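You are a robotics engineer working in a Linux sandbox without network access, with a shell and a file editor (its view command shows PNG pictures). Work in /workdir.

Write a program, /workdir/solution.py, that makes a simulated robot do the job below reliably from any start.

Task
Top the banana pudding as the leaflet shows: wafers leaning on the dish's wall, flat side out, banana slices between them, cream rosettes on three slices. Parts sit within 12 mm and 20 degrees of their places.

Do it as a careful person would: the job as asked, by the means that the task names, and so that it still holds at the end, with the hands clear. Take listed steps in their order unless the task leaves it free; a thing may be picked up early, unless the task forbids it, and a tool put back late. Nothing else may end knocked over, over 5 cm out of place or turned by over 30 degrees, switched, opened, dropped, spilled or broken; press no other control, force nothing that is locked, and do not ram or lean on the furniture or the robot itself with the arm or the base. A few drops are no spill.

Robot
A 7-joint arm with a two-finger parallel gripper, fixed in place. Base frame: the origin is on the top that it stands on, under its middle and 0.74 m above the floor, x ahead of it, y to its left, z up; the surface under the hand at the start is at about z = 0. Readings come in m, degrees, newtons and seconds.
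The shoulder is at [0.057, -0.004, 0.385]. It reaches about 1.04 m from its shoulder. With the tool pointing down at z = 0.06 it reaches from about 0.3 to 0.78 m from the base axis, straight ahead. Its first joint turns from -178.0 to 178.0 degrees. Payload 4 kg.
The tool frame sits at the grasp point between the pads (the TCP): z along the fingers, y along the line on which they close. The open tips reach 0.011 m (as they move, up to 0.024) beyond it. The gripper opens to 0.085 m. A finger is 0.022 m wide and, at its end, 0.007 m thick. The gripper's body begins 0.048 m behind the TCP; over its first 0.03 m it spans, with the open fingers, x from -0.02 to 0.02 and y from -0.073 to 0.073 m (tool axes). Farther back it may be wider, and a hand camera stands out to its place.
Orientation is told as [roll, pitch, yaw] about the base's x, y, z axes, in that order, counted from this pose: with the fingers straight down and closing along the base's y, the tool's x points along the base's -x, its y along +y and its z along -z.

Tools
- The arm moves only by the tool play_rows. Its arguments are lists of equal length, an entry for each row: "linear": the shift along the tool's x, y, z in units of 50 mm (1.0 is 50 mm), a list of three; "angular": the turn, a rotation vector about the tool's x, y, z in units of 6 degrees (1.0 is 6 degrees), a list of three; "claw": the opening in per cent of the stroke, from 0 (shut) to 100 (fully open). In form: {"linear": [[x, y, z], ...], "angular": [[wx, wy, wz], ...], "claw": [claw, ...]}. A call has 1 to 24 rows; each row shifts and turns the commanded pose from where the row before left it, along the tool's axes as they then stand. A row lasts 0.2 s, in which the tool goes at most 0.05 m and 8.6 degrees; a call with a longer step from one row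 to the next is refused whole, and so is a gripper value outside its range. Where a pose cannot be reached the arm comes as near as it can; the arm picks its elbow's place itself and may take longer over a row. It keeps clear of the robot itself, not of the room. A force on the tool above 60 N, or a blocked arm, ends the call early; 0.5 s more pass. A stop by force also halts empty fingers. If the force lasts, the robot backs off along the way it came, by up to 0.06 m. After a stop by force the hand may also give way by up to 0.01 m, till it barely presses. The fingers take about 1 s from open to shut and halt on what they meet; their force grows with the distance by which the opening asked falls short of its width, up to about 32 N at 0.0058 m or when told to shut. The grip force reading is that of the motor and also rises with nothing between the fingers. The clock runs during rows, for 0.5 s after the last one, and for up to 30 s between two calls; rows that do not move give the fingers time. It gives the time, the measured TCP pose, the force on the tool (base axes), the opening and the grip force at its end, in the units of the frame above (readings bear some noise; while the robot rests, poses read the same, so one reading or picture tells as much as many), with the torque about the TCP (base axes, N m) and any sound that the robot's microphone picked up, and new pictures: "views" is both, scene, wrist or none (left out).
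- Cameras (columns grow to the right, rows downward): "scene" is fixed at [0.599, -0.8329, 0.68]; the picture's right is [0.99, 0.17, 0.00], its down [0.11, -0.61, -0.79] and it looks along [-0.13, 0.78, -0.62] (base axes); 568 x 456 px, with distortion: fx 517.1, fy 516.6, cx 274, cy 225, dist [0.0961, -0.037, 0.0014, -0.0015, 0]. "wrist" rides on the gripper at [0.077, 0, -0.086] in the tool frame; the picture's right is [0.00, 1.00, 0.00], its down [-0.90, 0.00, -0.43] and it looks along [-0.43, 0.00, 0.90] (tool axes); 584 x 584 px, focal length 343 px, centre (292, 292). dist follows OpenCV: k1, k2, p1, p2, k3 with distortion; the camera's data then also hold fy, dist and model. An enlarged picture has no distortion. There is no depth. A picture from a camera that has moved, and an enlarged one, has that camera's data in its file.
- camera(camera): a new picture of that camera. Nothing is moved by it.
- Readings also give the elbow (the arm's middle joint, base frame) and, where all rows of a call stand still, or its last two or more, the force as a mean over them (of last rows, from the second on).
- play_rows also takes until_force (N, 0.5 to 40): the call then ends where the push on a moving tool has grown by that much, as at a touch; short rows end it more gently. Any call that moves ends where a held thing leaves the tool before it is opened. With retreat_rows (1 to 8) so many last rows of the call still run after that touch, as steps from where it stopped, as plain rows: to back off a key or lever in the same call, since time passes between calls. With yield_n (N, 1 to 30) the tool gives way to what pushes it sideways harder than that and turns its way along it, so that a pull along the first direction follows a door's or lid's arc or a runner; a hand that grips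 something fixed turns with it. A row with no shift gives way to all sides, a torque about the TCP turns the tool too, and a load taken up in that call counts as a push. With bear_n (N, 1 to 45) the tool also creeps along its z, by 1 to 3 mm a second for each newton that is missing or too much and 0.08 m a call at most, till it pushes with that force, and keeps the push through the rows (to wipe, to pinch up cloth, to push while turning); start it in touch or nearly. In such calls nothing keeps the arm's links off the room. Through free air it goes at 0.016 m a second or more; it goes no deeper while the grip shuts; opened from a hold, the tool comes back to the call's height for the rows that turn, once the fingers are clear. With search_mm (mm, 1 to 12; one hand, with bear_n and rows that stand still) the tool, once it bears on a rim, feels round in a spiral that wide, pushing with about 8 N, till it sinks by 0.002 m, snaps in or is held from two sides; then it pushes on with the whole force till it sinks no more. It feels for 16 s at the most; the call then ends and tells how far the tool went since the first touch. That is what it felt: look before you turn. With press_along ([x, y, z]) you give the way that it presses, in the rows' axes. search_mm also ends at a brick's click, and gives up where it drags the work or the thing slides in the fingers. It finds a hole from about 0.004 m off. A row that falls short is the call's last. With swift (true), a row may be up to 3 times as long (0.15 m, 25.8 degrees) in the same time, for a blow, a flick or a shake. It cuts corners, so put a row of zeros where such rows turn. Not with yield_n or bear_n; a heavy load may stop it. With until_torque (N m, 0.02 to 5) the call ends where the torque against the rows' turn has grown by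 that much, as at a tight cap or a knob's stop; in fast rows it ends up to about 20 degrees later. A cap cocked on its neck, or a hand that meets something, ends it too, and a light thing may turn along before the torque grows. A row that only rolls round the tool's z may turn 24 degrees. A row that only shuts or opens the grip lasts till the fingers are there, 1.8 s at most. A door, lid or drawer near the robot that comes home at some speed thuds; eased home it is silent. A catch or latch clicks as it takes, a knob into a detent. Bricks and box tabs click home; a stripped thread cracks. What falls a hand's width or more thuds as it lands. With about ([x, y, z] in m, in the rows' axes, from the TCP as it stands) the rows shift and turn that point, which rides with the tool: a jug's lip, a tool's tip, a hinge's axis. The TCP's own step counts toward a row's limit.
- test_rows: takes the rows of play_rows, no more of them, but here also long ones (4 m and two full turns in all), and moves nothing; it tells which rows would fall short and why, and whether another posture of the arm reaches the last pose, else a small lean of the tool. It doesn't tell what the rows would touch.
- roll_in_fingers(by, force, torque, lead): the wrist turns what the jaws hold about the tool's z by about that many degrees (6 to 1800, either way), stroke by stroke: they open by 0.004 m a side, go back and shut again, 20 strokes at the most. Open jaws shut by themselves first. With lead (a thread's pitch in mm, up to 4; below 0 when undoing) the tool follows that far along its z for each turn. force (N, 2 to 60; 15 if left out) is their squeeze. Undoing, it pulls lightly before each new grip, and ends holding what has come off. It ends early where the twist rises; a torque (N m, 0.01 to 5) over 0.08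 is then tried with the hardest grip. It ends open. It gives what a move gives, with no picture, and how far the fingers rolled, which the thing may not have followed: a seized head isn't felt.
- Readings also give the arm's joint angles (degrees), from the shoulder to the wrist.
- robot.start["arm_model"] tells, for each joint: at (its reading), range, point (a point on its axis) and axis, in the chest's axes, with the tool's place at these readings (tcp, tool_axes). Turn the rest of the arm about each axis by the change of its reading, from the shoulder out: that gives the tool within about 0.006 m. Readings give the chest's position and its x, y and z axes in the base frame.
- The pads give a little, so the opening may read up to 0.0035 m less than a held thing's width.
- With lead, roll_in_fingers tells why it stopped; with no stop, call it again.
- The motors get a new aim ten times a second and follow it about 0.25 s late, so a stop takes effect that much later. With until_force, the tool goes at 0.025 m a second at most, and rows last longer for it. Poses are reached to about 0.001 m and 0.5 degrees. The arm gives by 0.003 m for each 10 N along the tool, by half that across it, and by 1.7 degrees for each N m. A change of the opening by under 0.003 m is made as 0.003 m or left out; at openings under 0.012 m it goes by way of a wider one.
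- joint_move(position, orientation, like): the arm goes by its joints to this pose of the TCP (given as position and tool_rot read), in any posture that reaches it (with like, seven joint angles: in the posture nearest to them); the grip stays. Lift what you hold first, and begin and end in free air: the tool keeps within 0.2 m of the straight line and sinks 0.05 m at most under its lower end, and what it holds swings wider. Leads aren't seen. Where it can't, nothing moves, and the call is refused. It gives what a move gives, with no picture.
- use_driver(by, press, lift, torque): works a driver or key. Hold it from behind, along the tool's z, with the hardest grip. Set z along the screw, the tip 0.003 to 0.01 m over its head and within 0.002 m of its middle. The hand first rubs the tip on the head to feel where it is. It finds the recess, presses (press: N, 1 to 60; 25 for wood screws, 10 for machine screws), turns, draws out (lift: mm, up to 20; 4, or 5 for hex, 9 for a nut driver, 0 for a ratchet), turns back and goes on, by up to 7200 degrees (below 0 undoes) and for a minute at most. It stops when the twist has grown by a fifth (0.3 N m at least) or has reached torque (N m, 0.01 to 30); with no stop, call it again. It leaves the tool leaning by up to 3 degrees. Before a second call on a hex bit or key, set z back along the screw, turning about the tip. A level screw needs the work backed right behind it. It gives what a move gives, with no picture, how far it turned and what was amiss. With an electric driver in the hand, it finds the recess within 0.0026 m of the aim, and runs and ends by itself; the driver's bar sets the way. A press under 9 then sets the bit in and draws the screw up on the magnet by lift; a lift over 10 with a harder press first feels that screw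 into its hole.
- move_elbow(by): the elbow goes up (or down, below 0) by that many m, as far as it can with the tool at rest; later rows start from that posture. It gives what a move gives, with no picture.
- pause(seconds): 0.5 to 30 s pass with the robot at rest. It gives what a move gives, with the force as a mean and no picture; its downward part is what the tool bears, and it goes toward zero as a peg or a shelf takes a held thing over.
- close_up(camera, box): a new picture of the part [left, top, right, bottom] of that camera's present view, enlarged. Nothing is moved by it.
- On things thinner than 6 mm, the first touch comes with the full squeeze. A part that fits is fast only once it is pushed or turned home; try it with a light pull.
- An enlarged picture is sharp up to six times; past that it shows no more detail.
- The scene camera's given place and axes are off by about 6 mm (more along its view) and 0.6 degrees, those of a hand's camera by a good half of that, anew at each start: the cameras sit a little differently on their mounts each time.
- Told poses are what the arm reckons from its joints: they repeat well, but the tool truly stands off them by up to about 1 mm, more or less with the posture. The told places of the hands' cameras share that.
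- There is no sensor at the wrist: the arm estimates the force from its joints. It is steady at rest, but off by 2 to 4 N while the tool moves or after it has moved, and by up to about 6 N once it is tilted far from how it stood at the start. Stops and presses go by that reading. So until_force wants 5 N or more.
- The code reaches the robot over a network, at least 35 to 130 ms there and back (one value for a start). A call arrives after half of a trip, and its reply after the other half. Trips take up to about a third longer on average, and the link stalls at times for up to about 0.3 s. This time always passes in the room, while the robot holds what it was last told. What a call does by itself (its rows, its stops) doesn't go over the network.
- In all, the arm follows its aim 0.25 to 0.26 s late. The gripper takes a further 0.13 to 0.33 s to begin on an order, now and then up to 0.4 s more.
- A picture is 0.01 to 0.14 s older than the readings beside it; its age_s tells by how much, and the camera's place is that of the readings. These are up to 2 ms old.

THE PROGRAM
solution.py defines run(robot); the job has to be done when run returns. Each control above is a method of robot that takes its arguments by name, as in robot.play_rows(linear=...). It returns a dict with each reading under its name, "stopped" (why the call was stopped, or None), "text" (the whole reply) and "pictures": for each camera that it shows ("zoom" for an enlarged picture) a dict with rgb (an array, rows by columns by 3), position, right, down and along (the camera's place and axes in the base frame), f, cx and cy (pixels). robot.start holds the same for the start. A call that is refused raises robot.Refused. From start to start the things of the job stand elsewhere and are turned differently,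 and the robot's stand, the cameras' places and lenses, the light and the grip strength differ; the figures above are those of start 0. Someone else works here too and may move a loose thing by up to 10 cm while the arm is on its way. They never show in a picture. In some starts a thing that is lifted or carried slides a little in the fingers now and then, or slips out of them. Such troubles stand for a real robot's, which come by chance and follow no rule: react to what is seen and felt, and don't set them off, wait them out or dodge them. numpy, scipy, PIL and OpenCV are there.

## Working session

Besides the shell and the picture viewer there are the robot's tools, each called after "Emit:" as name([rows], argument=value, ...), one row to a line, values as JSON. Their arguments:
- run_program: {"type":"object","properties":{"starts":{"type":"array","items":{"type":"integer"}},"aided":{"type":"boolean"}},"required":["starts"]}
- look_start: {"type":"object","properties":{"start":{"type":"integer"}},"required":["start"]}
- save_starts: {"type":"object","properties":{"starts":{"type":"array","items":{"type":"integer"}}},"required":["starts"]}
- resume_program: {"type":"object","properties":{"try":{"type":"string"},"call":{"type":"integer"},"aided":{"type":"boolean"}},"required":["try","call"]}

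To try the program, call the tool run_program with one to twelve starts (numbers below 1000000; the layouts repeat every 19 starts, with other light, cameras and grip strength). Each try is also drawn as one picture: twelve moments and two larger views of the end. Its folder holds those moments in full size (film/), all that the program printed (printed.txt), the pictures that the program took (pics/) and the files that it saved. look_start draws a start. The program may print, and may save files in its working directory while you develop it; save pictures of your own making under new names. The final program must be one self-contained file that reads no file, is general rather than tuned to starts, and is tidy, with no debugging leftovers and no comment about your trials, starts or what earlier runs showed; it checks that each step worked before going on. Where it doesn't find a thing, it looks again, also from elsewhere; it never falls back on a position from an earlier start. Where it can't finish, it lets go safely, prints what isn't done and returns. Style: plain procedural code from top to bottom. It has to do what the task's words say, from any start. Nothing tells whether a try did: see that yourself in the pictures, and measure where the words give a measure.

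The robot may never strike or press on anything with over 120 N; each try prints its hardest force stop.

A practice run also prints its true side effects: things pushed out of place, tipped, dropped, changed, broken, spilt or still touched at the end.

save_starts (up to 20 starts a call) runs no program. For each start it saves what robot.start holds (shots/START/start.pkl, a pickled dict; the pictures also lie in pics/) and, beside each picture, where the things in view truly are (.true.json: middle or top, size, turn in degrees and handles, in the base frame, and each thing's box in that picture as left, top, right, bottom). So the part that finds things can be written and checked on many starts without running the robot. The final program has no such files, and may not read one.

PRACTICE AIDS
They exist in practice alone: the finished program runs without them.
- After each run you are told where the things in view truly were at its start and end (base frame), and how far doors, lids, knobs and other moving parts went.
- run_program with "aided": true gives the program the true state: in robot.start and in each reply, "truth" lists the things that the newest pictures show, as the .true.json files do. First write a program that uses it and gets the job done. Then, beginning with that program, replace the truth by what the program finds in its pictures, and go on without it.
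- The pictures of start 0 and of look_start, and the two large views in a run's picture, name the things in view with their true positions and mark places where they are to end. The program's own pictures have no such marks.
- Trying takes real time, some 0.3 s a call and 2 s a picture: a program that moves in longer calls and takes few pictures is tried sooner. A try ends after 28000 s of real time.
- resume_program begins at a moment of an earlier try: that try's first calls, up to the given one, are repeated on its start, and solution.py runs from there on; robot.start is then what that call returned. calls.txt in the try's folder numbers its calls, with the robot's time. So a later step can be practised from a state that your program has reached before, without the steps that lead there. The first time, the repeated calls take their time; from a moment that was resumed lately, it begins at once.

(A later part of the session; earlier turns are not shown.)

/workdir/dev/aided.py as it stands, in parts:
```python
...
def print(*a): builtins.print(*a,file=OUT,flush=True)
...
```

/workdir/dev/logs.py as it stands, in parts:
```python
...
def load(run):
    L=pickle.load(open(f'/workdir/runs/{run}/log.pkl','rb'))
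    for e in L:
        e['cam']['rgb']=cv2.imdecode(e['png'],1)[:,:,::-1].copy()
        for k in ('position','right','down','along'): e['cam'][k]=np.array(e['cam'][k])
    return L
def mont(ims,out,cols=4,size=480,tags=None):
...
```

```bash
cd /workdir; ls; ls src dev runs | head -120; cat src/a_base.py
```

```text
dev
pics
runs
shots
solution.py
src
start0
tmp
dev:
aided.py
anom.py
col.py
e1.py
e2.py
e3.py
e4.py
e5.py
e6.py
e7.py
e8.py
head.py
lib0.py
logs.py
mont.py
t1.py
t2.py
t3.py
t4.py
t5.py
t6.py
t7.py
util.py
v1.py
v2.py

runs:
002_start0
003_start7
004_start0
005_start0
006_start0
006_start5
007_start0
008_start0
008_start11
009_start0
009_start11
009_start14
009_start3
010_start11
010_start14
010_start19
010_start3
011_start1
011_start2
011_start7
011_start8
012_start1
012_start2
012_start7
012_start9
013_start1
013_start4
014_start1
014_start22
014_start23
014_start25
014_start27
014_start29
014_start31
014_start32
014_start34
014_start36

src:
a_base.py
c_vision.py
"""Top a banana pudding as its leaflet shows.

Over and over: look at the dish, take the first place of the leaflet that is still empty, find a
part for it, grip it gently, and set it down there. Lengths are in m and angles in degrees.
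The dish's frame has u along the dish, v across it and away from the robot, and z as the base frame.
"""

import cv2
import numpy as np
from scipy.optimize import least_squares
from scipy.spatial.transform import Rotation

X, Y, UP = np.eye(3)

# The things of the job.
TABLE_Z, BOARD_Z, PUDDING_Z, RIM_Z = 0.0, 0.016, 0.046, 0.065
WALL_FOOT_V, WALL_LEAN = 0.0616, 27.0
LEAFLET_FOOT_V, LEAFLET_LEAN = 0.17, 36.0
PROFILES_MM = {  # radius and height of each part's outline, from its flat side up
    "wafer": [(17.8, 0), (18.6, 2), (17.8, 4.7), (15, 7.2), (10, 9), (5, 9.8), (0, 10)],
    "slice": [(14.4, 0), (14.9, 1), (15.1, 9.5), (14, 11)],
    "rosette": [(11, 0), (13, 4), (12.6, 9), (7, 17), (0, 24)],
}

# The leaflet's places in its order: kind, u, and side of the dish.
PLACES = (
    [("wafer", u, side) for side in (1, -1) for u in (0.05, 0.0, -0.05)]
    + [("slice", u, side) for u in (-0.05, 0.0, 0.05) for side in (1, -1)]
    + [("rosette", -0.05, 1), ("rosette", 0.0, -1), ("rosette", 0.05, 1)]
)
ROW_V = 0.022
CLOSE_ENOUGH, STRAIGHT_ENOUGH = 0.009, 15.0

# The arm and the hand.
UPPER_ARM, FOREARM, WRIST_TO_TCP, TCP_TO_TIP, PAD_HALF_WIDTH = 0.421, 0.314, 0.3095, 0.024, 0.011
FULL_OPENING = 0.085
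TRAVEL_Z, OVERVIEW_Z = 0.145, 0.36
TOOL_AT_ZERO = np.diag([-1.0, 1.0, -1.0])

# For each way to grip: the opening to come in with, the first opening to ask for (under a
# millimetre less than a fragile part's width), and the grip force in N that shows a hold.
GRIPS = {
    ("wafer", "faces"): (0.020, 0.0087, 1.4),
    ("wafer", "rim"): (0.047, 0.0362, 0.9),
    ("slice", "rim"): (0.041, 0.02905, 0.5),
    ("rosette", "rim"): (0.037, 0.0220, 2.0),
}


# ---------------------------------------------------------------- geometry

def turn(axis, degrees):
    return Rotation.from_rotvec(np.radians(degrees) * np.asarray(axis, float)).as_matrix()


def unit(vector):
    return vector / np.linalg.norm(vector)


def wrap(degrees):
    return (degrees + 180) % 360 - 180


def angle_between(a, b):
    return np.degrees(np.arccos(np.clip(unit(a) @ unit(b), -1, 1)))


def heading_of(vector):
    return np.degrees(np.arctan2(vector[1], vector[0]))


def turn_onto(a, b):
    """The smallest rotation that takes direction a to direction b."""
    return Rotation.align_vectors([b], [a])[0].as_matrix()


def hand_axes(heading, tilt=0.0):
    """Tool axes with the camera's side toward the heading and the fingers tilted that way."""
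    return turn(UP, heading) @ turn(Y, -tilt) @ np.diag([1.0, -1.0, -1.0])


def from_dish(dish, local):
    return np.asarray(local, float) @ turn(UP, dish[2]).T + [dish[0], dish[1], 0.0]


def to_dish(dish, points):
    return (np.asarray(points, float) - [dish[0], dish[1], 0.0]) @ turn(UP, dish[2])


def rounded_outline(half_u, half_v, radius, z):
    """Points and outward normals round a level rectangle with round corners."""
    points, normals = [], []
    for quarter in range(4):
        a, b = (half_u, half_v) if quarter % 2 == 0 else (half_v, half_u)
        side = [(np.array([a, t, z]), X) for t in np.linspace(radius - b, b - radius, 30)]
        corner = [([a - radius, b - radius, z] + radius * turn(UP, t) @ X, turn(UP, t) @ X) for t in range(11, 80, 17)]
        for point, normal in side + corner:
            points.append(turn(UP, 90 * quarter) @ point)
            normals.append(turn(UP, 90 * quarter) @ normal)
    return np.array(points), np.array(normals)


def lathe(profile_mm):
    """Points on a round part, about its middle and with its axis along z."""
    around = np.radians(np.arange(0, 360, 10))
    points = np.array([[r * np.cos(a), r * np.sin(a), z] for r, z in profile_mm for a in around]) / 1000
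    return points - UP * points[:, 2].max() / 2


RIM, RIM_NORMALS = rounded_outline(0.1, 0.075, 0.0182, RIM_Z)
SHAPES = {kind: lathe(profile) for kind, profile in PROFILES_MM.items()}
COMPASS = np.array([(turn(UP, a) @ X)[:2] for a in range(0, 360, 15)])


def body(kind, centre, axis):
    """Points on a part that stands at this centre with this axis."""
    across = unit(np.cross(axis, X if abs(axis[0]) < 0.7 else Y))
    return centre + SHAPES[kind] @ np.array([across, np.cross(axis, across), axis])


def place_pose(dish, place):
    """Centre and axis of a part in its place; a wafer's axis points out of its dome."""
    kind, u, side = place
    if kind != "wafer":
        return from_dish(dish, [u, side * ROW_V, PUDDING_Z + (0.0055 if kind == "slice" else 0.023)]), UP
    up_the_wall = turn(X, -side * WALL_LEAN) @ UP
    inward = turn(X, -side * WALL_LEAN) @ Y * -side
    centre = [u, side * WALL_FOOT_V, PUDDING_Z] + 0.0185 * up_the_wall + 0.005 * inward
    return from_dish(dish, centre), turn(UP, dish[2]) @ inward
```

```bash
cd /workdir; cat src/c_vision.py
```

```text
# ---------------------------------------------------------------- pictures

def make_view(picture, cast=(0.0, 0.0)):
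    """A picture with its camera, and its colours as ratios that light and shade leave alone."""
    rgb = np.asarray(picture["rgb"], np.float32)
    f, cx, cy = picture["f"], picture["cx"], picture["cy"]
    if picture.get("dist") is not None:
        lens = np.array([[f, 0, cx], [0, picture.get("fy", f), cy], [0, 0, 1]], float)
        plain = np.array([[f, 0, cx], [0, f, cy], [0, 0, 1]], float)
        rgb = cv2.undistort(rgb, lens, np.array(picture["dist"], float), None, plain)
    level = np.log(cv2.GaussianBlur(rgb, (0, 0), 0.8) + 4)
    return {
        "rgb": rgb,
        "warm": level[..., 0] - level[..., 2] - np.float32(cast[0]),
        "red": level[..., 0] - level[..., 1] - np.float32(cast[1]),
        "light": np.exp(level.mean(axis=2)),
        "place": np.array(picture["position"], float),
        "axes": np.array([picture["right"], picture["down"], picture["along"]], float).T,
        "f": float(f),
        "centre": np.array([cx, cy], float),
    }


def remount(view, mount):
    """The view with its camera shifted and turned by the error of its mount."""
    return dict(view, place=view["place"] + view["axes"] @ mount[:3],
                axes=view["axes"] @ Rotation.from_rotvec(mount[3:]).as_matrix())


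def look(job):
    picture = job["robot"].camera(camera="wrist")["pictures"]["wrist"]
    return remount(make_view(picture, job["cast"]), job["mount"])


def project(view, points):
    local = (points - view["place"]) @ view["axes"]
    return view["f"] * local[..., :2] / np.maximum(local[..., 2:], 1e-3) + view["centre"]


def on_plane(view, pixels, z):
    flat = (np.asarray(pixels, float) - view["centre"]) / view["f"]
    rays = flat @ view["axes"][:, :2].T + view["axes"][:, 2]
    return view["place"] + rays * (z - view["place"][2]) / np.minimum(rays[..., 2:], -1e-3)


def pixel_size(view, point):
    return (point - view["place"]) @ view["axes"][:, 2] / view["f"]


def in_picture(view, pixels):
    return ((pixels > 2) & (pixels < np.array(view["warm"].shape[::-1]) - 3)).all(axis=-1)


def sample(image, pixels):
    grid = pixels.astype(np.float32).reshape(len(pixels), -1, 2)
    values = cv2.remap(image, grid[..., 0], grid[..., 1], cv2.INTER_LINEAR, borderMode=cv2.BORDER_REPLICATE)
    return values.reshape(pixels.shape[:-1] + image.shape[2:])


def blobs(mask, least_area):
    mask = cv2.morphologyEx(mask.astype(np.uint8), cv2.MORPH_OPEN, np.ones((3, 3), np.uint8))
    outlines, family = cv2.findContours(mask, cv2.RETR_CCOMP, cv2.CHAIN_APPROX_NONE)
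    return [outline[:, 0] for i, outline in enumerate(outlines)
            if family[0, i, 3] < 0 and cv2.contourArea(outline) >= least_area]


def filled(view, outline):
    return cv2.fillPoly(np.zeros(view["warm"].shape, np.uint8), [outline], 1) > 0


# ---------------------------------------------------------------- seeing the dish

def spot_dish(view):
    """Rough x, y and heading of the dish: a yellow oblong of its size with blue board round it."""
    yellow = (view["warm"] > 0.33) & (view["red"] < 0.3 * view["warm"]) & (view["light"] > 50)
    around = rounded_outline(0.125, 0.1, 0.03, 0.04)[0]
    best, best_score = None, 0.4
    for outline in blobs(yellow, 500):
        flat_mm = 1000 * on_plane(view, outline, PUDDING_Z)[:, :2]
        (x, y), (length, width), heading = cv2.minAreaRect(flat_mm.astype(np.float32))
        if length < width:
            length, width, heading = width, length, heading + 90
        if turn(UP, heading)[:2, 1] @ [x, y] < 0:
            heading += 180
        dish = np.array([x / 1000, y / 1000, wrap(heading)])
        blue = np.mean(sample(view["warm"], project(view, from_dish(dish, around))) < -0.15)
        score = blue - max(0, abs(length - 168) - 20) / 60 - max(0, abs(width - 117) - 20) / 60
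        if score > best_score:
            best, best_score = dish, score
    return best


def rim_edges(view, dish, reach):
    """Where white turns to blue within reach pixels of the rim: which points, where, and which way."""
    pixels = project(view, from_dish(dish, RIM))
    along = project(view, from_dish(dish, RIM + 0.001 * np.cross(UP, RIM_NORMALS))) - pixels
    outward = np.c_[-along[:, 1], along[:, 0]] / np.linalg.norm(along, axis=1, keepdims=True)
    steps = np.arange(-reach - 3, reach + 3.1, 0.5)
    grid = pixels[:, None] + outward[:, None] * steps[:, None]
    level, warm = sample(view["rgb"][..., 0], grid), sample(view["warm"], grid)
    drop = level[:, 4:-8] - level[:, 8:-4]
    rim_like = (warm[:, 12:] < -0.15) & (warm[:, :-12] > -0.15) & (warm[:, :-12] < 0.6) & (level[:, :-12] > 70)
    rows, peak = np.arange(len(RIM)), np.argmax(drop * rim_like, axis=1).clip(2, drop.shape[1] - 3)
    near = peak[:, None] + np.arange(-2, 3)
    weight = np.maximum(drop[rows[:, None], near] - 0.5 * drop[rows, peak][:, None], 1e-6)
    found = pixels + outward * ((steps[near + 6] * weight).sum(axis=1) / weight.sum(axis=1))[:, None]
    good = rim_like[rows, peak] & (drop[rows, peak] > 15) & in_picture(view, found)
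    return good, found[good], outward[good]


def rim_misfit(values, views, edges):
    """Pixels between the seen rim and the dish at values[:3], with a mount error of values[3:] if given."""
    rim = from_dish(values[:3], RIM)
    views = [remount(view, values[3:]) for view in views] if len(values) > 3 else views
    return np.concatenate([((project(view, rim[good]) - found) * outward).sum(axis=1)
                           for view, (good, found, outward) in zip(views, edges)])


def fit_rim(views, values, reaches):
    """Refine the dish's pose (and the camera's mount) on the rim; None if the rim isn't there."""
    scale = np.array([0.001, 0.001, 0.3, 0.001, 0.001, 0.001, 0.003, 0.003, 0.003])[:len(values)]
    for reach in reaches:
        edges = [rim_edges(remount(view, values[3:]) if len(values) > 3 else view, values[:3], reach) for view in views]
        if min(good.sum() for good, _, _ in edges) < 25:
            return None
        values = least_squares(rim_misfit, values, args=(views, edges), loss="soft_l1",
                               f_scale=reach / 10, x_scale=scale).x
    for view, edge in zip(views, edges):
        on_rim = RIM_NORMALS[edge[0]][np.abs(rim_misfit(values, [view], [edge])) < 1.5]
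        if len(on_rim) < 0.6 * edge[0].sum() or (np.abs(on_rim[:, :2]).sum(axis=0) < 8).any():
            return None
    return values


# ---------------------------------------------------------------- seeing the parts

def part_masks(view, kind):
    warm, red, light = view["warm"], view["red"], view["light"]
    if kind == "wafer":
        return [(warm > 0.7) & (red > 0.28)]
    if kind == "slice":
        return [(warm > level) & (light > 25) for level in (0.1, 0.35)]
    on_board = [(warm > level) & (light > 35) for level in (-0.15, -0.03)]
    in_dish = [(warm < level) & (light > 35) for level in (0.3, 0.4)]
    return on_board + in_dish


def colour_kind(view, where):
    warm, red = np.median(view["warm"][where]), np.median(view["red"][where])
    return "wafer" if red > 0.3 else "slice" if warm > 0.33 else "rosette" if warm > -0.15 else None


def floor_under(job, view, pixel):
    """Height of what a part seen at this pixel rests on."""
    u, v, _ = to_dish(job["dish"], on_plane(view, pixel, RIM_Z))
    if abs(u) < 0.098 and abs(v) < 0.078:
        return PUDDING_Z
    around = on_plane(view, pixel, BOARD_Z) + 0.034 * np.c_[COMPASS, np.zeros(len(COMPASS))]
    return BOARD_Z if np.mean(sample(view["warm"], project(view, around)) < -0.1) > 0.3 else TABLE_Z


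def part_outlines(job, view, kind):
    """Outlines of a part's colour and size in front of the leaflet, each with its floor and rough spot."""
    found = []
    for mask in part_masks(view, kind):
        for outline in blobs(mask, 120):
            if not in_picture(view, outline).all():
                continue
            floor = floor_under(job, view, outline.mean(axis=0))
            spot = on_plane(view, outline.mean(axis=0), floor + 0.012)
            width = 2 * cv2.minEnclosingCircle(outline)[1] * pixel_size(view, spot)
            u, v, _ = to_dish(job["bench"], spot)
            if not (0.7 < width / (2 * SHAPES[kind][:, 0].max()) < 1.6 and abs(u) < 0.5 and -0.3 < v < LEAFLET_FOOT_V):
                continue
            inside = filled(view, outline)
            if colour_kind(view, inside) != kind:
                continue
            if kind == "wafer" and floor != PUDDING_Z:
                # The dark gap of a slot glows in the wafer's colour.
                lit = inside & (view["light"] > 0.5 * np.median(view["light"][inside]))
                outline = np.concatenate(blobs(lit, 10) or [outline])
            found.append((outline, floor, spot))
    return found


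def outline_misfit(view, outline, points):
    """By how many mm the picture of these points reaches beyond the outline, all round."""
    beyond = (project(view, points) @ COMPASS.T).max(axis=0) - (outline @ COMPASS.T).max(axis=0) - 0.3
    return 1000 * beyond * pixel_size(view, points.mean(axis=0))


def fit_outline(sightings, kind, pose_of, guess):
    """Fit pose_of(values), a centre and an axis, to (view, outline) pairs."""
    def misfit(values):
        points = body(kind, *pose_of(values))
        return np.concatenate([outline_misfit(view, outline, points) for view, outline in sightings])

    fit = least_squares(misfit, guess, loss="soft_l1", f_scale=0.5, diff_step=None, max_nfev=25, xtol=1e-3)
    centre, axis = pose_of(fit.x)
    return {"kind": kind, "centre": centre, "axis": axis, "misfit": np.sqrt(np.mean(fit.fun ** 2))}


def fit_resting(view, outline, kind, spot, floor, heading, tilt, free):
    """Fit a part that rests on the floor; free is how many of x, y, heading and tilt may change."""
    def pose_of(values):
        x, y, turned, tilted = np.r_[values, np.zeros(4 - free)]
        axis = turn(UP, heading + 3 * turned) @ turn(Y, tilt + 3 * tilted) @ UP
        height = -body(kind, 0.0, axis)[:, 2].min()
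        return np.array([spot[0] + x / 1000, spot[1] + y / 1000, floor + height]), axis

    return dict(fit_outline([(view, outline)], kind, pose_of, np.zeros(free)), floor=floor)


def fit_as_usual(job, view, outline, kind, spot, floor):
    """Fit a part as it usually stands: flat, upright, in a slot or against a long wall."""
    if kind != "wafer":
        on_slice = kind == "rosette" and floor == PUDDING_Z
        return fit_resting(view, outline, kind, spot, floor + 0.011 * on_slice, 0, 0, 2)
    if floor == PUDDING_Z:
        inward = job["dish"][2] - 90 * np.sign(to_dish(job["dish"], spot)[1])
        return fit_resting(view, outline, kind, spot, floor, inward, 90 - WALL_LEAN, 4)
    flat = on_plane(view, outline, spot[2])
    across = heading_of(np.linalg.svd(flat[:, :2] - flat[:, :2].mean(axis=0), full_matrices=False)[2][1])
    fits = [fit_resting(view, outline, kind, spot, floor, across + flip, 90, 3) for flip in (0, 180)]
    return min(fits, key=lambda part: part["misfit"])


def slice_faces(view, middle, axes, half_mm):
    """Centres of round edges of a slice's size on the plane through middle along axes[:, :2]."""
    i, j = np.meshgrid(np.arange(-half_mm[0], half_mm[0] + 1), np.arange(-half_mm[1], half_mm[1] + 1))
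    plane = middle + np.dstack([i, j]) @ axes[:, :2].T / 1000
    level = cv2.GaussianBlur(np.log(sample(view["rgb"][..., 2], project(view, plane)) + 8), (0, 0), 0.7)
    slope = (cv2.Sobel(level, -1, 1, 0) + 1j * cv2.Sobel(level, -1, 0, 1)) / 8
    edge = (slope / (np.abs(slope) + 0.015)) ** 2
    offset = np.arange(-17, 18) + 1j * np.arange(-17, 18)[:, None]
    band = np.exp(-0.5 * ((np.abs(offset) - 14.6) / 0.7) ** 2)
    ring = band / band.sum() * np.exp(2j * np.angle(offset))
    score = cv2.filter2D(edge.real.copy(), -1, ring.real.copy()) + cv2.filter2D(edge.imag.copy(), -1, ring.imag.copy())
    peaks = (score > 0.52) & (score == cv2.dilate(score, np.ones((25, 25), np.uint8)))
    faces = []
    for row, column in zip(*np.nonzero(peaks[17:-17, 17:-17])):
        window = np.s_[row + 16:row + 19, column + 16:column + 19]
        weight = score[window] - score[window].min()
        faces.append((plane[window] * weight[..., None]).sum(axis=(0, 1)) / weight.sum())
    return faces


def find_parts(job, view):
    """All parts in the view. One that doesn't stand as usual is marked as fallen, with a rough centre."""
    parts = []
    axes = turn(UP, job["dish"][2])
    for face in slice_faces(view, from_dish(job["dish"], [0, 0, PUDDING_Z + 0.0105]), axes, (95, 70)):
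        column, row = np.maximum(project(view, face).astype(int), 10)
        if in_picture(view, np.array([column, row])):
            if colour_kind(view, np.s_[row - 10:row + 11, column - 10:column + 11]) == "slice":
                parts.append({"kind": "slice", "centre": face - 0.005 * UP, "axis": UP, "floor": PUDDING_Z, "misfit": 0.0})
    for kind in SHAPES:
        for outline, floor, spot in part_outlines(job, view, kind):
            part = fit_as_usual(job, view, outline, kind, spot, floor)
            parts.append(dict(part, centre=spot) if part["misfit"] > 3 else part)
    kept = []
    for part in sorted(parts, key=lambda part: part["misfit"]):
        if all(part["kind"] != other["kind"] or np.linalg.norm(part["centre"] - other["centre"]) > 0.014 for other in kept):
            kept.append(dict(part, fallen=part["misfit"] > 1.3))
    return kept
```

```bash
cd /workdir; cat dev/head.py; cat dev/aided.py; cat dev/t7.py; cat dev/logs.py
```

```text
import numpy as np, cv2, pickle
from scipy.spatial.transform import Rotation as Rot
np.set_printoptions(precision=4,suppress=True,linewidth=200)
R0=np.diag([-1.,1,-1]); UP=np.array([0,0,1.])
S={}; LOG=[]
def rot(axis,deg):
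    a=np.array(axis,float); return Rot.from_rotvec(a/np.linalg.norm(a)*np.radians(deg)).as_matrix()
def pose(r):
    return np.array(r['position']),Rot.from_euler('xyz',r['tool_rot'],degrees=True).as_matrix()@R0
def hand(heading,tilt=0,lean=0):
    return rot([0,0,1],heading)@rot([1,0,0],lean)@rot([0,1,0],-tilt)@np.diag([1.,-1,-1])
def play(robot,lin,ang,**kw):
    r=robot.play_rows(linear=lin,angular=ang,claw=[S['claw']]*len(lin),**kw); S['r']=r
    if r['stopped']:
        print('  STOP t=%.1f'%r['time'],r['stopped'][:90],r['position'],r['joint angles'],r['gripper_width'],r['grasp_force'],[l for l in r['text'].split('\n') if 'sound' in l or 'heard' in l]); S['p'],S['R']=pose(r)
    return r
def go(robot,p=None,R=None,step=0.04,hold=0):
    p0,Ra=pose(S['r'])
    p=S['p'] if p is None else np.array(p,float); R=S['R'] if R is None else R
    rv=Rot.from_matrix(Ra.T@R).as_rotvec()
    n=int(max(1,np.ceil(np.linalg.norm(p-p0)/step),np.ceil(np.degrees(np.linalg.norm(rv))/8)))
    lin=[];ang=[];Rc=Ra
    for i in range(n):
        lin.append((Rc.T@(p-p0)/n/0.05).tolist()); ang.append((np.degrees(rv)/n/6).tolist()); Rc=Rc@Rot.from_rotvec(rv/n).as_matrix()
    lin+=[[0,0,0]]*hold; ang+=[[0,0,0]]*hold
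    for i in range(0,len(lin),24):
        r=play(robot,lin[i:i+24],ang[i:i+24])
        if r['stopped']: return False
    S['p'],S['R']=p,R
    pm,Rm=pose(r); e=np.linalg.norm(pm-p); a=np.degrees(Rot.from_matrix(Rm.T@R).magnitude())
    if e>0.002 or a>1: print('  err',(pm-p)*1000,a,r['joint angles'],r['text'][:200].replace('\n',' | '))
    if e>0.004 or a>2: S['p'],S['R']=pm,Rm; return False
    return True
def must(robot,p=None,R=None,**kw):
    p=S['p'] if p is None else p; R=S['R'] if R is None else R
    return go(robot,p,R,**kw) or go(robot,p,R,**kw)
def jaws(robot,mm):
    S['claw']=min(100,mm/.85); return play(robot,[[0,0,0]],[[0,0,0]])
def proj(c,P):
    d=np.atleast_2d(P)-c['position']; x=d@c['right']/(d@c['along']); y=d@c['down']/(d@c['along'])
    return np.c_[c['f']*x+c['cx'],c.get('fy',c['f'])*y+c['cy']]
def keep(tag,c,r):
    LOG.append(dict(tag=tag,truth=r.get('truth'),r={k:v for k,v in S['r'].items() if k not in('pictures','truth','text','arm_model')},cam={k:v for k,v in c.items() if k!='rgb'},png=cv2.imencode('.png',c['rgb'][:,:,::-1])[1]))
def look(robot,tag,cam='wrist'):
    r=robot.camera(camera=cam); c=r['pictures'][cam]; keep(tag,c,r); S['truth']=r.get('truth',[]); return c
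def things(name): return [t for t in S['truth'] if name in t['name']]
def tilt_for(P,heading):
    for t in sorted(range(-30,46),key=abs):
        R=hand(heading,t)
        d=[np.linalg.norm(P+[0,0,h]-0.3335*R[:,2]-[0.06,0,0.385]) for h in (0,0.08)]
        if min(d)>0.285 and max(d)<0.705: return t
def squeeze(robot,width,need):
    free=width
    for i in range(6):
        r=jaws(robot,free-0.9); w=r['gripper_width']*1000
        print('  grip %.1f -> %.1f/%.1f'%(free-0.9,w,r['grasp_force']))
        if r['grasp_force']>=need: return
        free=min(free-0.1,w); jaws(robot,width+5+0.3*i)
import numpy as np, cv2, pickle
from scipy.spatial.transform import Rotation as Rot
np.set_printoptions(precision=4,suppress=True,linewidth=200)
R0=np.diag([-1.,1,-1]); UP=np.array([0,0,1.])
S={}; LOG=[]
def rot(axis,deg):
    a=np.array(axis,float); return Rot.from_rotvec(a/np.linalg.norm(a)*np.radians(deg)).as_matrix()
def pose(r):
    return np.array(r['position']),Rot.from_euler('xyz',r['tool_rot'],degrees=True).as_matrix()@R0
def hand(heading,tilt=0,lean=0):
    return rot([0,0,1],heading)@rot([1,0,0],lean)@rot([0,1,0],-tilt)@np.diag([1.,-1,-1])
def play(robot,lin,ang,**kw):
    r=robot.play_rows(linear=lin,angular=ang,claw=[S['claw']]*len(lin),**kw); S['r']=r
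    if r['stopped']:
        print('  STOP t=%.1f'%r['time'],r['stopped'][:90],r['position'],r['joint angles'],r['gripper_width'],r['grasp_force'],[l for l in r['text'].split('\n') if 'sound' in l or 'heard' in l]); S['p'],S['R']=pose(r)
    return r
def go(robot,p=None,R=None,step=0.04,hold=0):
    p0,Ra=pose(S['r'])
    p=S['p'] if p is None else np.array(p,float); R=S['R'] if R is None else R
    rv=Rot.from_matrix(Ra.T@R).as_rotvec()
    n=int(max(1,np.ceil(np.linalg.norm(p-p0)/step),np.ceil(np.degrees(np.linalg.norm(rv))/8)))
    lin=[];ang=[];Rc=Ra
    for i in range(n):
        lin.append((Rc.T@(p-p0)/n/0.05).tolist()); ang.append((np.degrees(rv)/n/6).tolist()); Rc=Rc@Rot.from_rotvec(rv/n).as_matrix()
    lin+=[[0,0,0]]*hold; ang+=[[0,0,0]]*hold
    for i in range(0,len(lin),24):
        r=play(robot,lin[i:i+24],ang[i:i+24])
        if r['stopped']: return False
    S['p'],S['R']=p,R
    pm,Rm=pose(r); e=np.linalg.norm(pm-p); a=np.degrees(Rot.from_matrix(Rm.T@R).magnitude())
    if e>0.002 or a>1: print('  err',(pm-p)*1000,a,r['joint angles'],)
    if e>0.004 or a>2: S['p'],S['R']=pm,Rm; return False
    return True
def must(robot,p=None,R=None,**kw):
    p=S['p'] if p is None else p; R=S['R'] if R is None else R
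    return go(robot,p,R,**kw) or go(robot,p,R,**kw)
def jaws(robot,mm):
    S['claw']=min(100,mm/.85); return play(robot,[[0,0,0]],[[0,0,0]])
def proj(c,P):
    d=np.atleast_2d(P)-c['position']; x=d@c['right']/(d@c['along']); y=d@c['down']/(d@c['along'])
    return np.c_[c['f']*x+c['cx'],c.get('fy',c['f'])*y+c['cy']]
def keep(tag,c,r):
    LOG.append(dict(tag=tag,truth=r.get('truth'),r={k:v for k,v in S['r'].items() if k not in('pictures','truth','text','arm_model')},cam={k:v for k,v in c.items() if k!='rgb'},png=cv2.imencode('.png',c['rgb'][:,:,::-1])[1]))
def look(robot,tag,cam='wrist'):
    r=robot.camera(camera=cam); c=r['pictures'][cam]; keep(tag,c,r); S['truth']=r.get('truth',[]); return c
def things(name): return [t for t in S['truth'] if name in t['name']]
def tilt_for(P,heading):
    for t in sorted(range(-30,46),key=abs):
        R=hand(heading,t)
        d=[np.linalg.norm(P+[0,0,h]-0.3335*R[:,2]-[0.06,0,0.385]) for h in (0,0.08)]
        if min(d)>0.285 and max(d)<0.705: return t
OUT=open('out.txt','w')
import builtins
def print(*a): builtins.print(*a,file=OUT,flush=True)
def squeeze(robot,ask,need,wide):
    for i in range(8):
        r=jaws(robot,ask); w=r['gripper_width']*1000
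        F=np.mean([r['grasp_force']]+[jaws(robot,ask)['grasp_force'] for k in range(3)])
        print('  grip %.1f -> %.1f/%.2f'%(ask,w,F))
        if F>=need: return
        ask-=0.1; jaws(robot,wide+0.3*i)
def run(robot):
    try: job(robot)
    finally: pickle.dump(LOG,open('log.pkl','wb'))
def job(robot):
    S['r']=robot.start; S['claw']=100; S['p'],S['R']=pose(robot.start); S['truth']=robot.start['truth']
    w=things('wafer'); yaw=w[0]['yaw']; A=rot(UP,yaw)
    loc=np.array([A.T@t['centre'] for t in w]); D=A@[loc[:,0].max()+0.18,(loc[:,1].max()+loc[:,1].min())/2,0]
    W=lambda u,v,z: D+A@np.array([u,v,z])
    inv=lambda P: A.T@(np.array(P)-D)
    must(robot,[S['p'][0],S['p'][1],0.36])
    p=W(0,-0.04,0.36); az=np.degrees(np.arctan2(p[1],p[0]-0.06)); R=hand(yaw)
    r=robot.joint_move(position=p.tolist(),orientation=Rot.from_matrix(R@R0).as_euler('xyz',degrees=True).tolist(),like=[az,30,0,80,0,70,yaw-az+45])
    S['r']=r; S['p'],S['R']=p,R; print(az,r['joint angles'],r['stopped'],pose(r)[0]-p)
    for k,(u,v,z,h,t,l) in enumerate([(0,0,.22,0,0,0),(0,-0.02,.2,80,0,0),(0,0.02,.2,-80,0,0),(0.2,0,.22,10,15,0),(-0.24,0,.2,0,-10,0)]):
        must(robot,W(u,v,z),hand(yaw+h,t,l),hold=1); look(robot,'survey%d'%k)
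    print(S['r']['joint angles'])
    jobs=[('wafer',u,s) for s in (1,-1) for u in (0.05,0,-0.05)]+[('slice',u,s) for u in (-0.05,0,0.05) for s in (1,-1)]+[('rosette',-0.05,1),('rosette',0,-1),('rosette',0.05,1)]
    look(robot,'scene','scene'); seen=S['truth']
    for n,(kind,u,s) in enumerate(jobs):
        if n==6:
            must(robot,W(0.2,0,.22),hand(yaw+10,15),hold=1); look(robot,'survey'); seen=S['truth']
        if n==0: seen=LOG[-2]['truth']
        c=[t for t in seen if kind in t['name'] and abs(inv(t['centre'])[0])>0.11 and (kind!='wafer' or inv(t['centre'])[1]*s>0)]
        if not c: print('none',kind); continue
        t=min(c,key=lambda t:abs(inv(t['centre'])[0])); seen=[x for x in seen if x is not t]; P=np.array(t['centre'])
        h=yaw if kind=='wafer' else np.degrees(np.arctan2(P[1],P[0]-0.06)); tilt=tilt_for(P,h); R=hand(h,tilt)
        print(n,kind,'t=%.1f'%S['r']['time'],P,'tilt',tilt)
        S['claw']={'wafer':20,'slice':44,'rosette':40}[kind]/.85
        must(robot,[P[0],P[1],0.11]-0.024*R[:,2],R,hold=1); look(robot,'hover %d %s'%(n,kind))
        Q=min((np.array(x['centre']) for x in things(kind)),key=lambda q:np.linalg.norm(q-P),default=P)
        if np.linalg.norm(Q-P)>0.003: print('  MOVED',P,Q); P=Q; must(robot,[P[0],P[1],0.11]-0.024*R[:,2],R)
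        if kind=='wafer': G=np.array([P[0],P[1],0.0345])-0.0305*R[:,2]
        else: G=np.array([P[0],P[1],0.0175+0.011*abs(np.sin(np.radians(tilt)))])-0.024*R[:,2]+R[:,0]*[1,1,0]*0.005*tilt/30
        must(robot,G+[0,0,0.035]); must(robot,G,step=0.015,hold=1)
        if kind=='rosette': r=jaws(robot,21.5); print('  grip',r['gripper_width'],r['grasp_force'])
        else: squeeze(robot,*{'wafer':(8.5,1.5,14.7),'slice':(28.9,0.5,36)}[kind])
        ok=go(robot,G+[0,0,0.08],step=0.02,hold=1); look(robot,'lift %d %s'%(n,kind))
        p,Rm=pose(S['r']); held=min(things(kind),key=lambda x:np.linalg.norm(x['centre']-p),default=None)
        print('  lifted ',held and (np.round(Rm.T@(held['centre']-p)*1000,1),held['tilt']),S['r']['gripper_width'],S['r']['grasp_force'])
        R2=hand(yaw,0) if kind=='wafer' else hand(yaw+10,tilt)
        ok=ok and go(robot,W(u*0.5,0,0.125)-0.024*R2[:,2],R2,hold=1)
        if not ok: robot.pause(seconds=1)
        look(robot,'carry %d %s'%(n,kind))
        p,Rm=pose(S['r']); held=min(things(kind),key=lambda x:np.linalg.norm(x['centre']-p),default=None)
        off=Rm.T@(held['centre']-p) if held else np.ones(3)
        print('  in hand',np.round(off*1000,1),'expected',np.round(R.T@(P-G)*1000,1),held and held['tilt'],S['r']['gripper_width'],S['r']['grasp_force'],[ (t['centre'],t['yaw']) for t in things('dish') if np.linalg.norm((t['centre']-D)[:2])>0.002])
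        if np.linalg.norm(off)>0.045:
            print('  LOST',[(np.round(inv(x['centre'])*1000),x['tilt']) for x in things(kind)]); look(robot,'lost','scene'); print('  LOST',[(np.round(inv(x['centre'])*1000),x['tilt']) for x in things(kind)])
            must(robot,S['p']*[1,1,0]+[0,0,0.15]); continue
        if kind=='wafer':
            a=np.radians(27); up=A@[0,s*np.sin(a),np.cos(a)]; nin=A@[0,-s*np.cos(a),np.sin(a)]
            R2=hand(yaw,0,-27*s); T=W(u,s*0.0616,0.046)+up*(0.0185+0.001)+nin*(0.0047+0.001)-R2@[off[0],0,off[2]]; back=up
        else:
            T=W(u,s*0.022,{'slice':0.0515+0.002,'rosette':0.057+0.0122+0.0015}[kind])-R2@off; back=UP
        must(robot,T+[0,0,0.03],R2); must(robot,T,step=0.012,hold=1)
        jaws(robot,{'wafer':16,'slice':37,'rosette':32}[kind])
        must(robot,T+back*0.04,step=0.015)
        must(robot,W(-0.03,0,0.17),hand(yaw,10),hold=1); look(robot,'check %d %s'%(n,kind))
        x=min(things(kind),key=lambda x:np.linalg.norm(x['centre']-T),default=None); print('  placed',x and (np.round(inv(x['centre'])*1000),x['tilt']))
import sys,glob,pickle,time; sys.path.insert(0,'dev')
from logs import *
exec(open('src/a_base.py').read()+open('src/c_vision.py').read())
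np.set_printoptions(precision=2,suppress=True,linewidth=220)
CAL=pickle.load(open('tmp/cal2.pkl','rb')); ST={}; T=[]
for r in list(CAL)[int(sys.argv[1])::int(sys.argv[2])]:
    L=load(r); x=CAL[r]; job=dict(dish=x[:3],bench=x[:3])
    v=remount(make_view(L[0]['cam']),x[3:9]); px=project(v,from_dish(x[:3],rounded_outline(0.06,0.04,0.01,PUDDING_Z)[0]))
    cast=(np.median(sample(v['warm'],px))-0.58,np.median(sample(v['red'],px))-0.12); print(r,np.array(cast))
    for e in L:
        tag=e['tag'].split()[0]
        if tag not in('check','hover','survey','survey3','survey4'): continue
        v=remount(make_view(e['cam'],cast),x[3:9]); t0=time.time(); P=find_parts(job,v); T.append(time.time()-t0)
        tr=[(t['name'].split()[-1],np.array(t['centre'])) for t in e['truth']]
        for p in P:
            d=min([np.linalg.norm(c-p['centre']) for k,c in tr if k==p['kind']]+[1]); px=project(v,p['centre'])
            key=(p['kind'],'dish' if p['floor']>0.04 else 'board' if p['floor']>0 else 'table','ok' if d<0.012 else 'FALSE','low' if px[1]>320 else 'up')
            ST.setdefault(key,[]).append([d*1000,p['misfit']])
            if d>0.012 and p['misfit']<2 and len(tr)<16: print('  false',e['tag'],p['kind'],px,'%.2f'%p['misfit'],to_dish(x[:3],p['centre'])*1000)
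        for k,c in tr:
            px=project(v,c)
            if k in SHAPES and 45<px[0]<540 and 45<px[1]<290 and not any(p['kind']==k and np.linalg.norm(c-p['centre'])<0.012 for p in P):
                if k=='slice' and any(k2=='rosette' and np.linalg.norm((c2-c)[:2])<0.01 for k2,c2 in tr): continue
                print('  missed',e['tag'],k,px,to_dish(x[:3],c)*1000)
for k in sorted(ST): a=np.array(ST[k]); print(k,len(a),'err',np.percentile(a[:,0],[50,95,100]),'misfit',np.percentile(a[:,1],[0,50,95,100]))
print(np.mean(T),np.max(T))
import pickle,cv2,numpy as np,glob
def load(run):
    L=pickle.load(open(f'/workdir/runs/{run}/log.pkl','rb'))
    for e in L:
        e['cam']['rgb']=cv2.imdecode(e['png'],1)[:,:,::-1].copy()
        for k in ('position','right','down','along'): e['cam'][k]=np.array(e['cam'][k])
    return L
def mont(ims,out,cols=4,size=480,tags=None):
    g=[]
    for i,im in enumerate(ims):
        if im.ndim==2: im=cv2.cvtColor(np.clip(im,0,255).astype(np.uint8),cv2.COLOR_GRAY2RGB)
        h,w=im.shape[:2]; k=size/max(h,w); im=cv2.resize(im,(int(w*k),int(h*k)),interpolation=cv2.INTER_AREA if k<1 else cv2.INTER_CUBIC)
        c=np.zeros((size,size,3),np.uint8); c[:im.shape[0],:im.shape[1]]=im[:,:,::-1]
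        if tags: cv2.putText(c,str(tags[i]),(4,14),0,0.45,(0,255,255),1)
        g.append(c)
    while len(g)%cols: g.append(g[0]*0)
    cv2.imwrite(out,np.vstack([np.hstack(g[i:i+cols]) for i in range(0,len(g),cols)]))
```

View /workdir/start0/pics/000_scene.png

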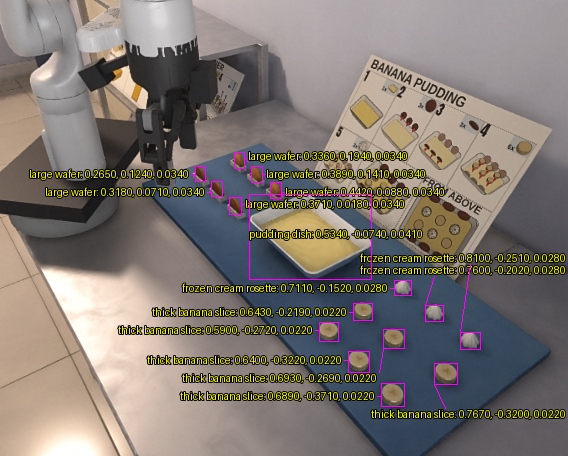

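```bash
cd /workdir; ls tmp | head -50; python3 - <<'E'
import sys; sys.path.insert(0,'dev')
from logs import *
L=load('014_start22')
print([e['tag'] for e in L])
idx=[0,3,4,6,7,8,9,31,32,33,34,len(L)-4,len(L)-3,len(L)-2,len(L)-1,30]
mont([L[i]['cam']['rgb'] for i in idx],'tmp/m1.png',4,400,[L[i]['tag'] for i in idx])
E
```

```text
a.png
b.png
cal.pkl
cal2.pkl
data.pkl
m0.png
m12.png
m18.png
m6.png
s0.png
w.png
z.png
['survey0', 'survey1', 'survey2', 'survey3', 'survey4', 'scene', 'hover 0 wafer', 'lift 0 wafer', 'carry 0 wafer', 'check 0 wafer', 'hover 1 wafer', 'lift 1 wafer', 'carry 1 wafer', 'check 1 wafer', 'hover 2 wafer', 'lift 2 wafer', 'carry 2 wafer', 'check 2 wafer', 'hover 3 wafer', 'lift 3 wafer', 'carry 3 wafer', 'check 3 wafer', 'hover 4 wafer', 'lift 4 wafer', 'carry 4 wafer', 'check 4 wafer', 'hover 5 wafer', 'lift 5 wafer', 'carry 5 wafer', 'check 5 wafer', 'survey', 'hover 6 slice', 'lift 6 slice', 'carry 6 slice', 'check 6 slice', 'hover 7 slice', 'lift 7 slice', 'carry 7 slice', 'lost', 'hover 8 slice', 'lift 8 slice', 'carry 8 slice', 'check 8 slice', 'hover 9 slice', 'lift 9 slice', 'carry 9 slice', 'check 9 slice', 'hover 10 slice', 'lift 10 slice', 'carry 10 slice', 'check 10 slice', 'hover 11 slice', 'lift 11 slice', 'carry 11 slice', 'check 11 slice', 'hover 12 rosette', 'lift 12 rosette', 'carry 12 rosette', 'lost', 'hover 13 rosette', 'lift 13 rosette', 'carry 13 rosette', 'check 13 rosette', 'hover 14 rosette', 'lift 14 rosette', 'carry 14 rosette', 'check 14 rosette']
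```

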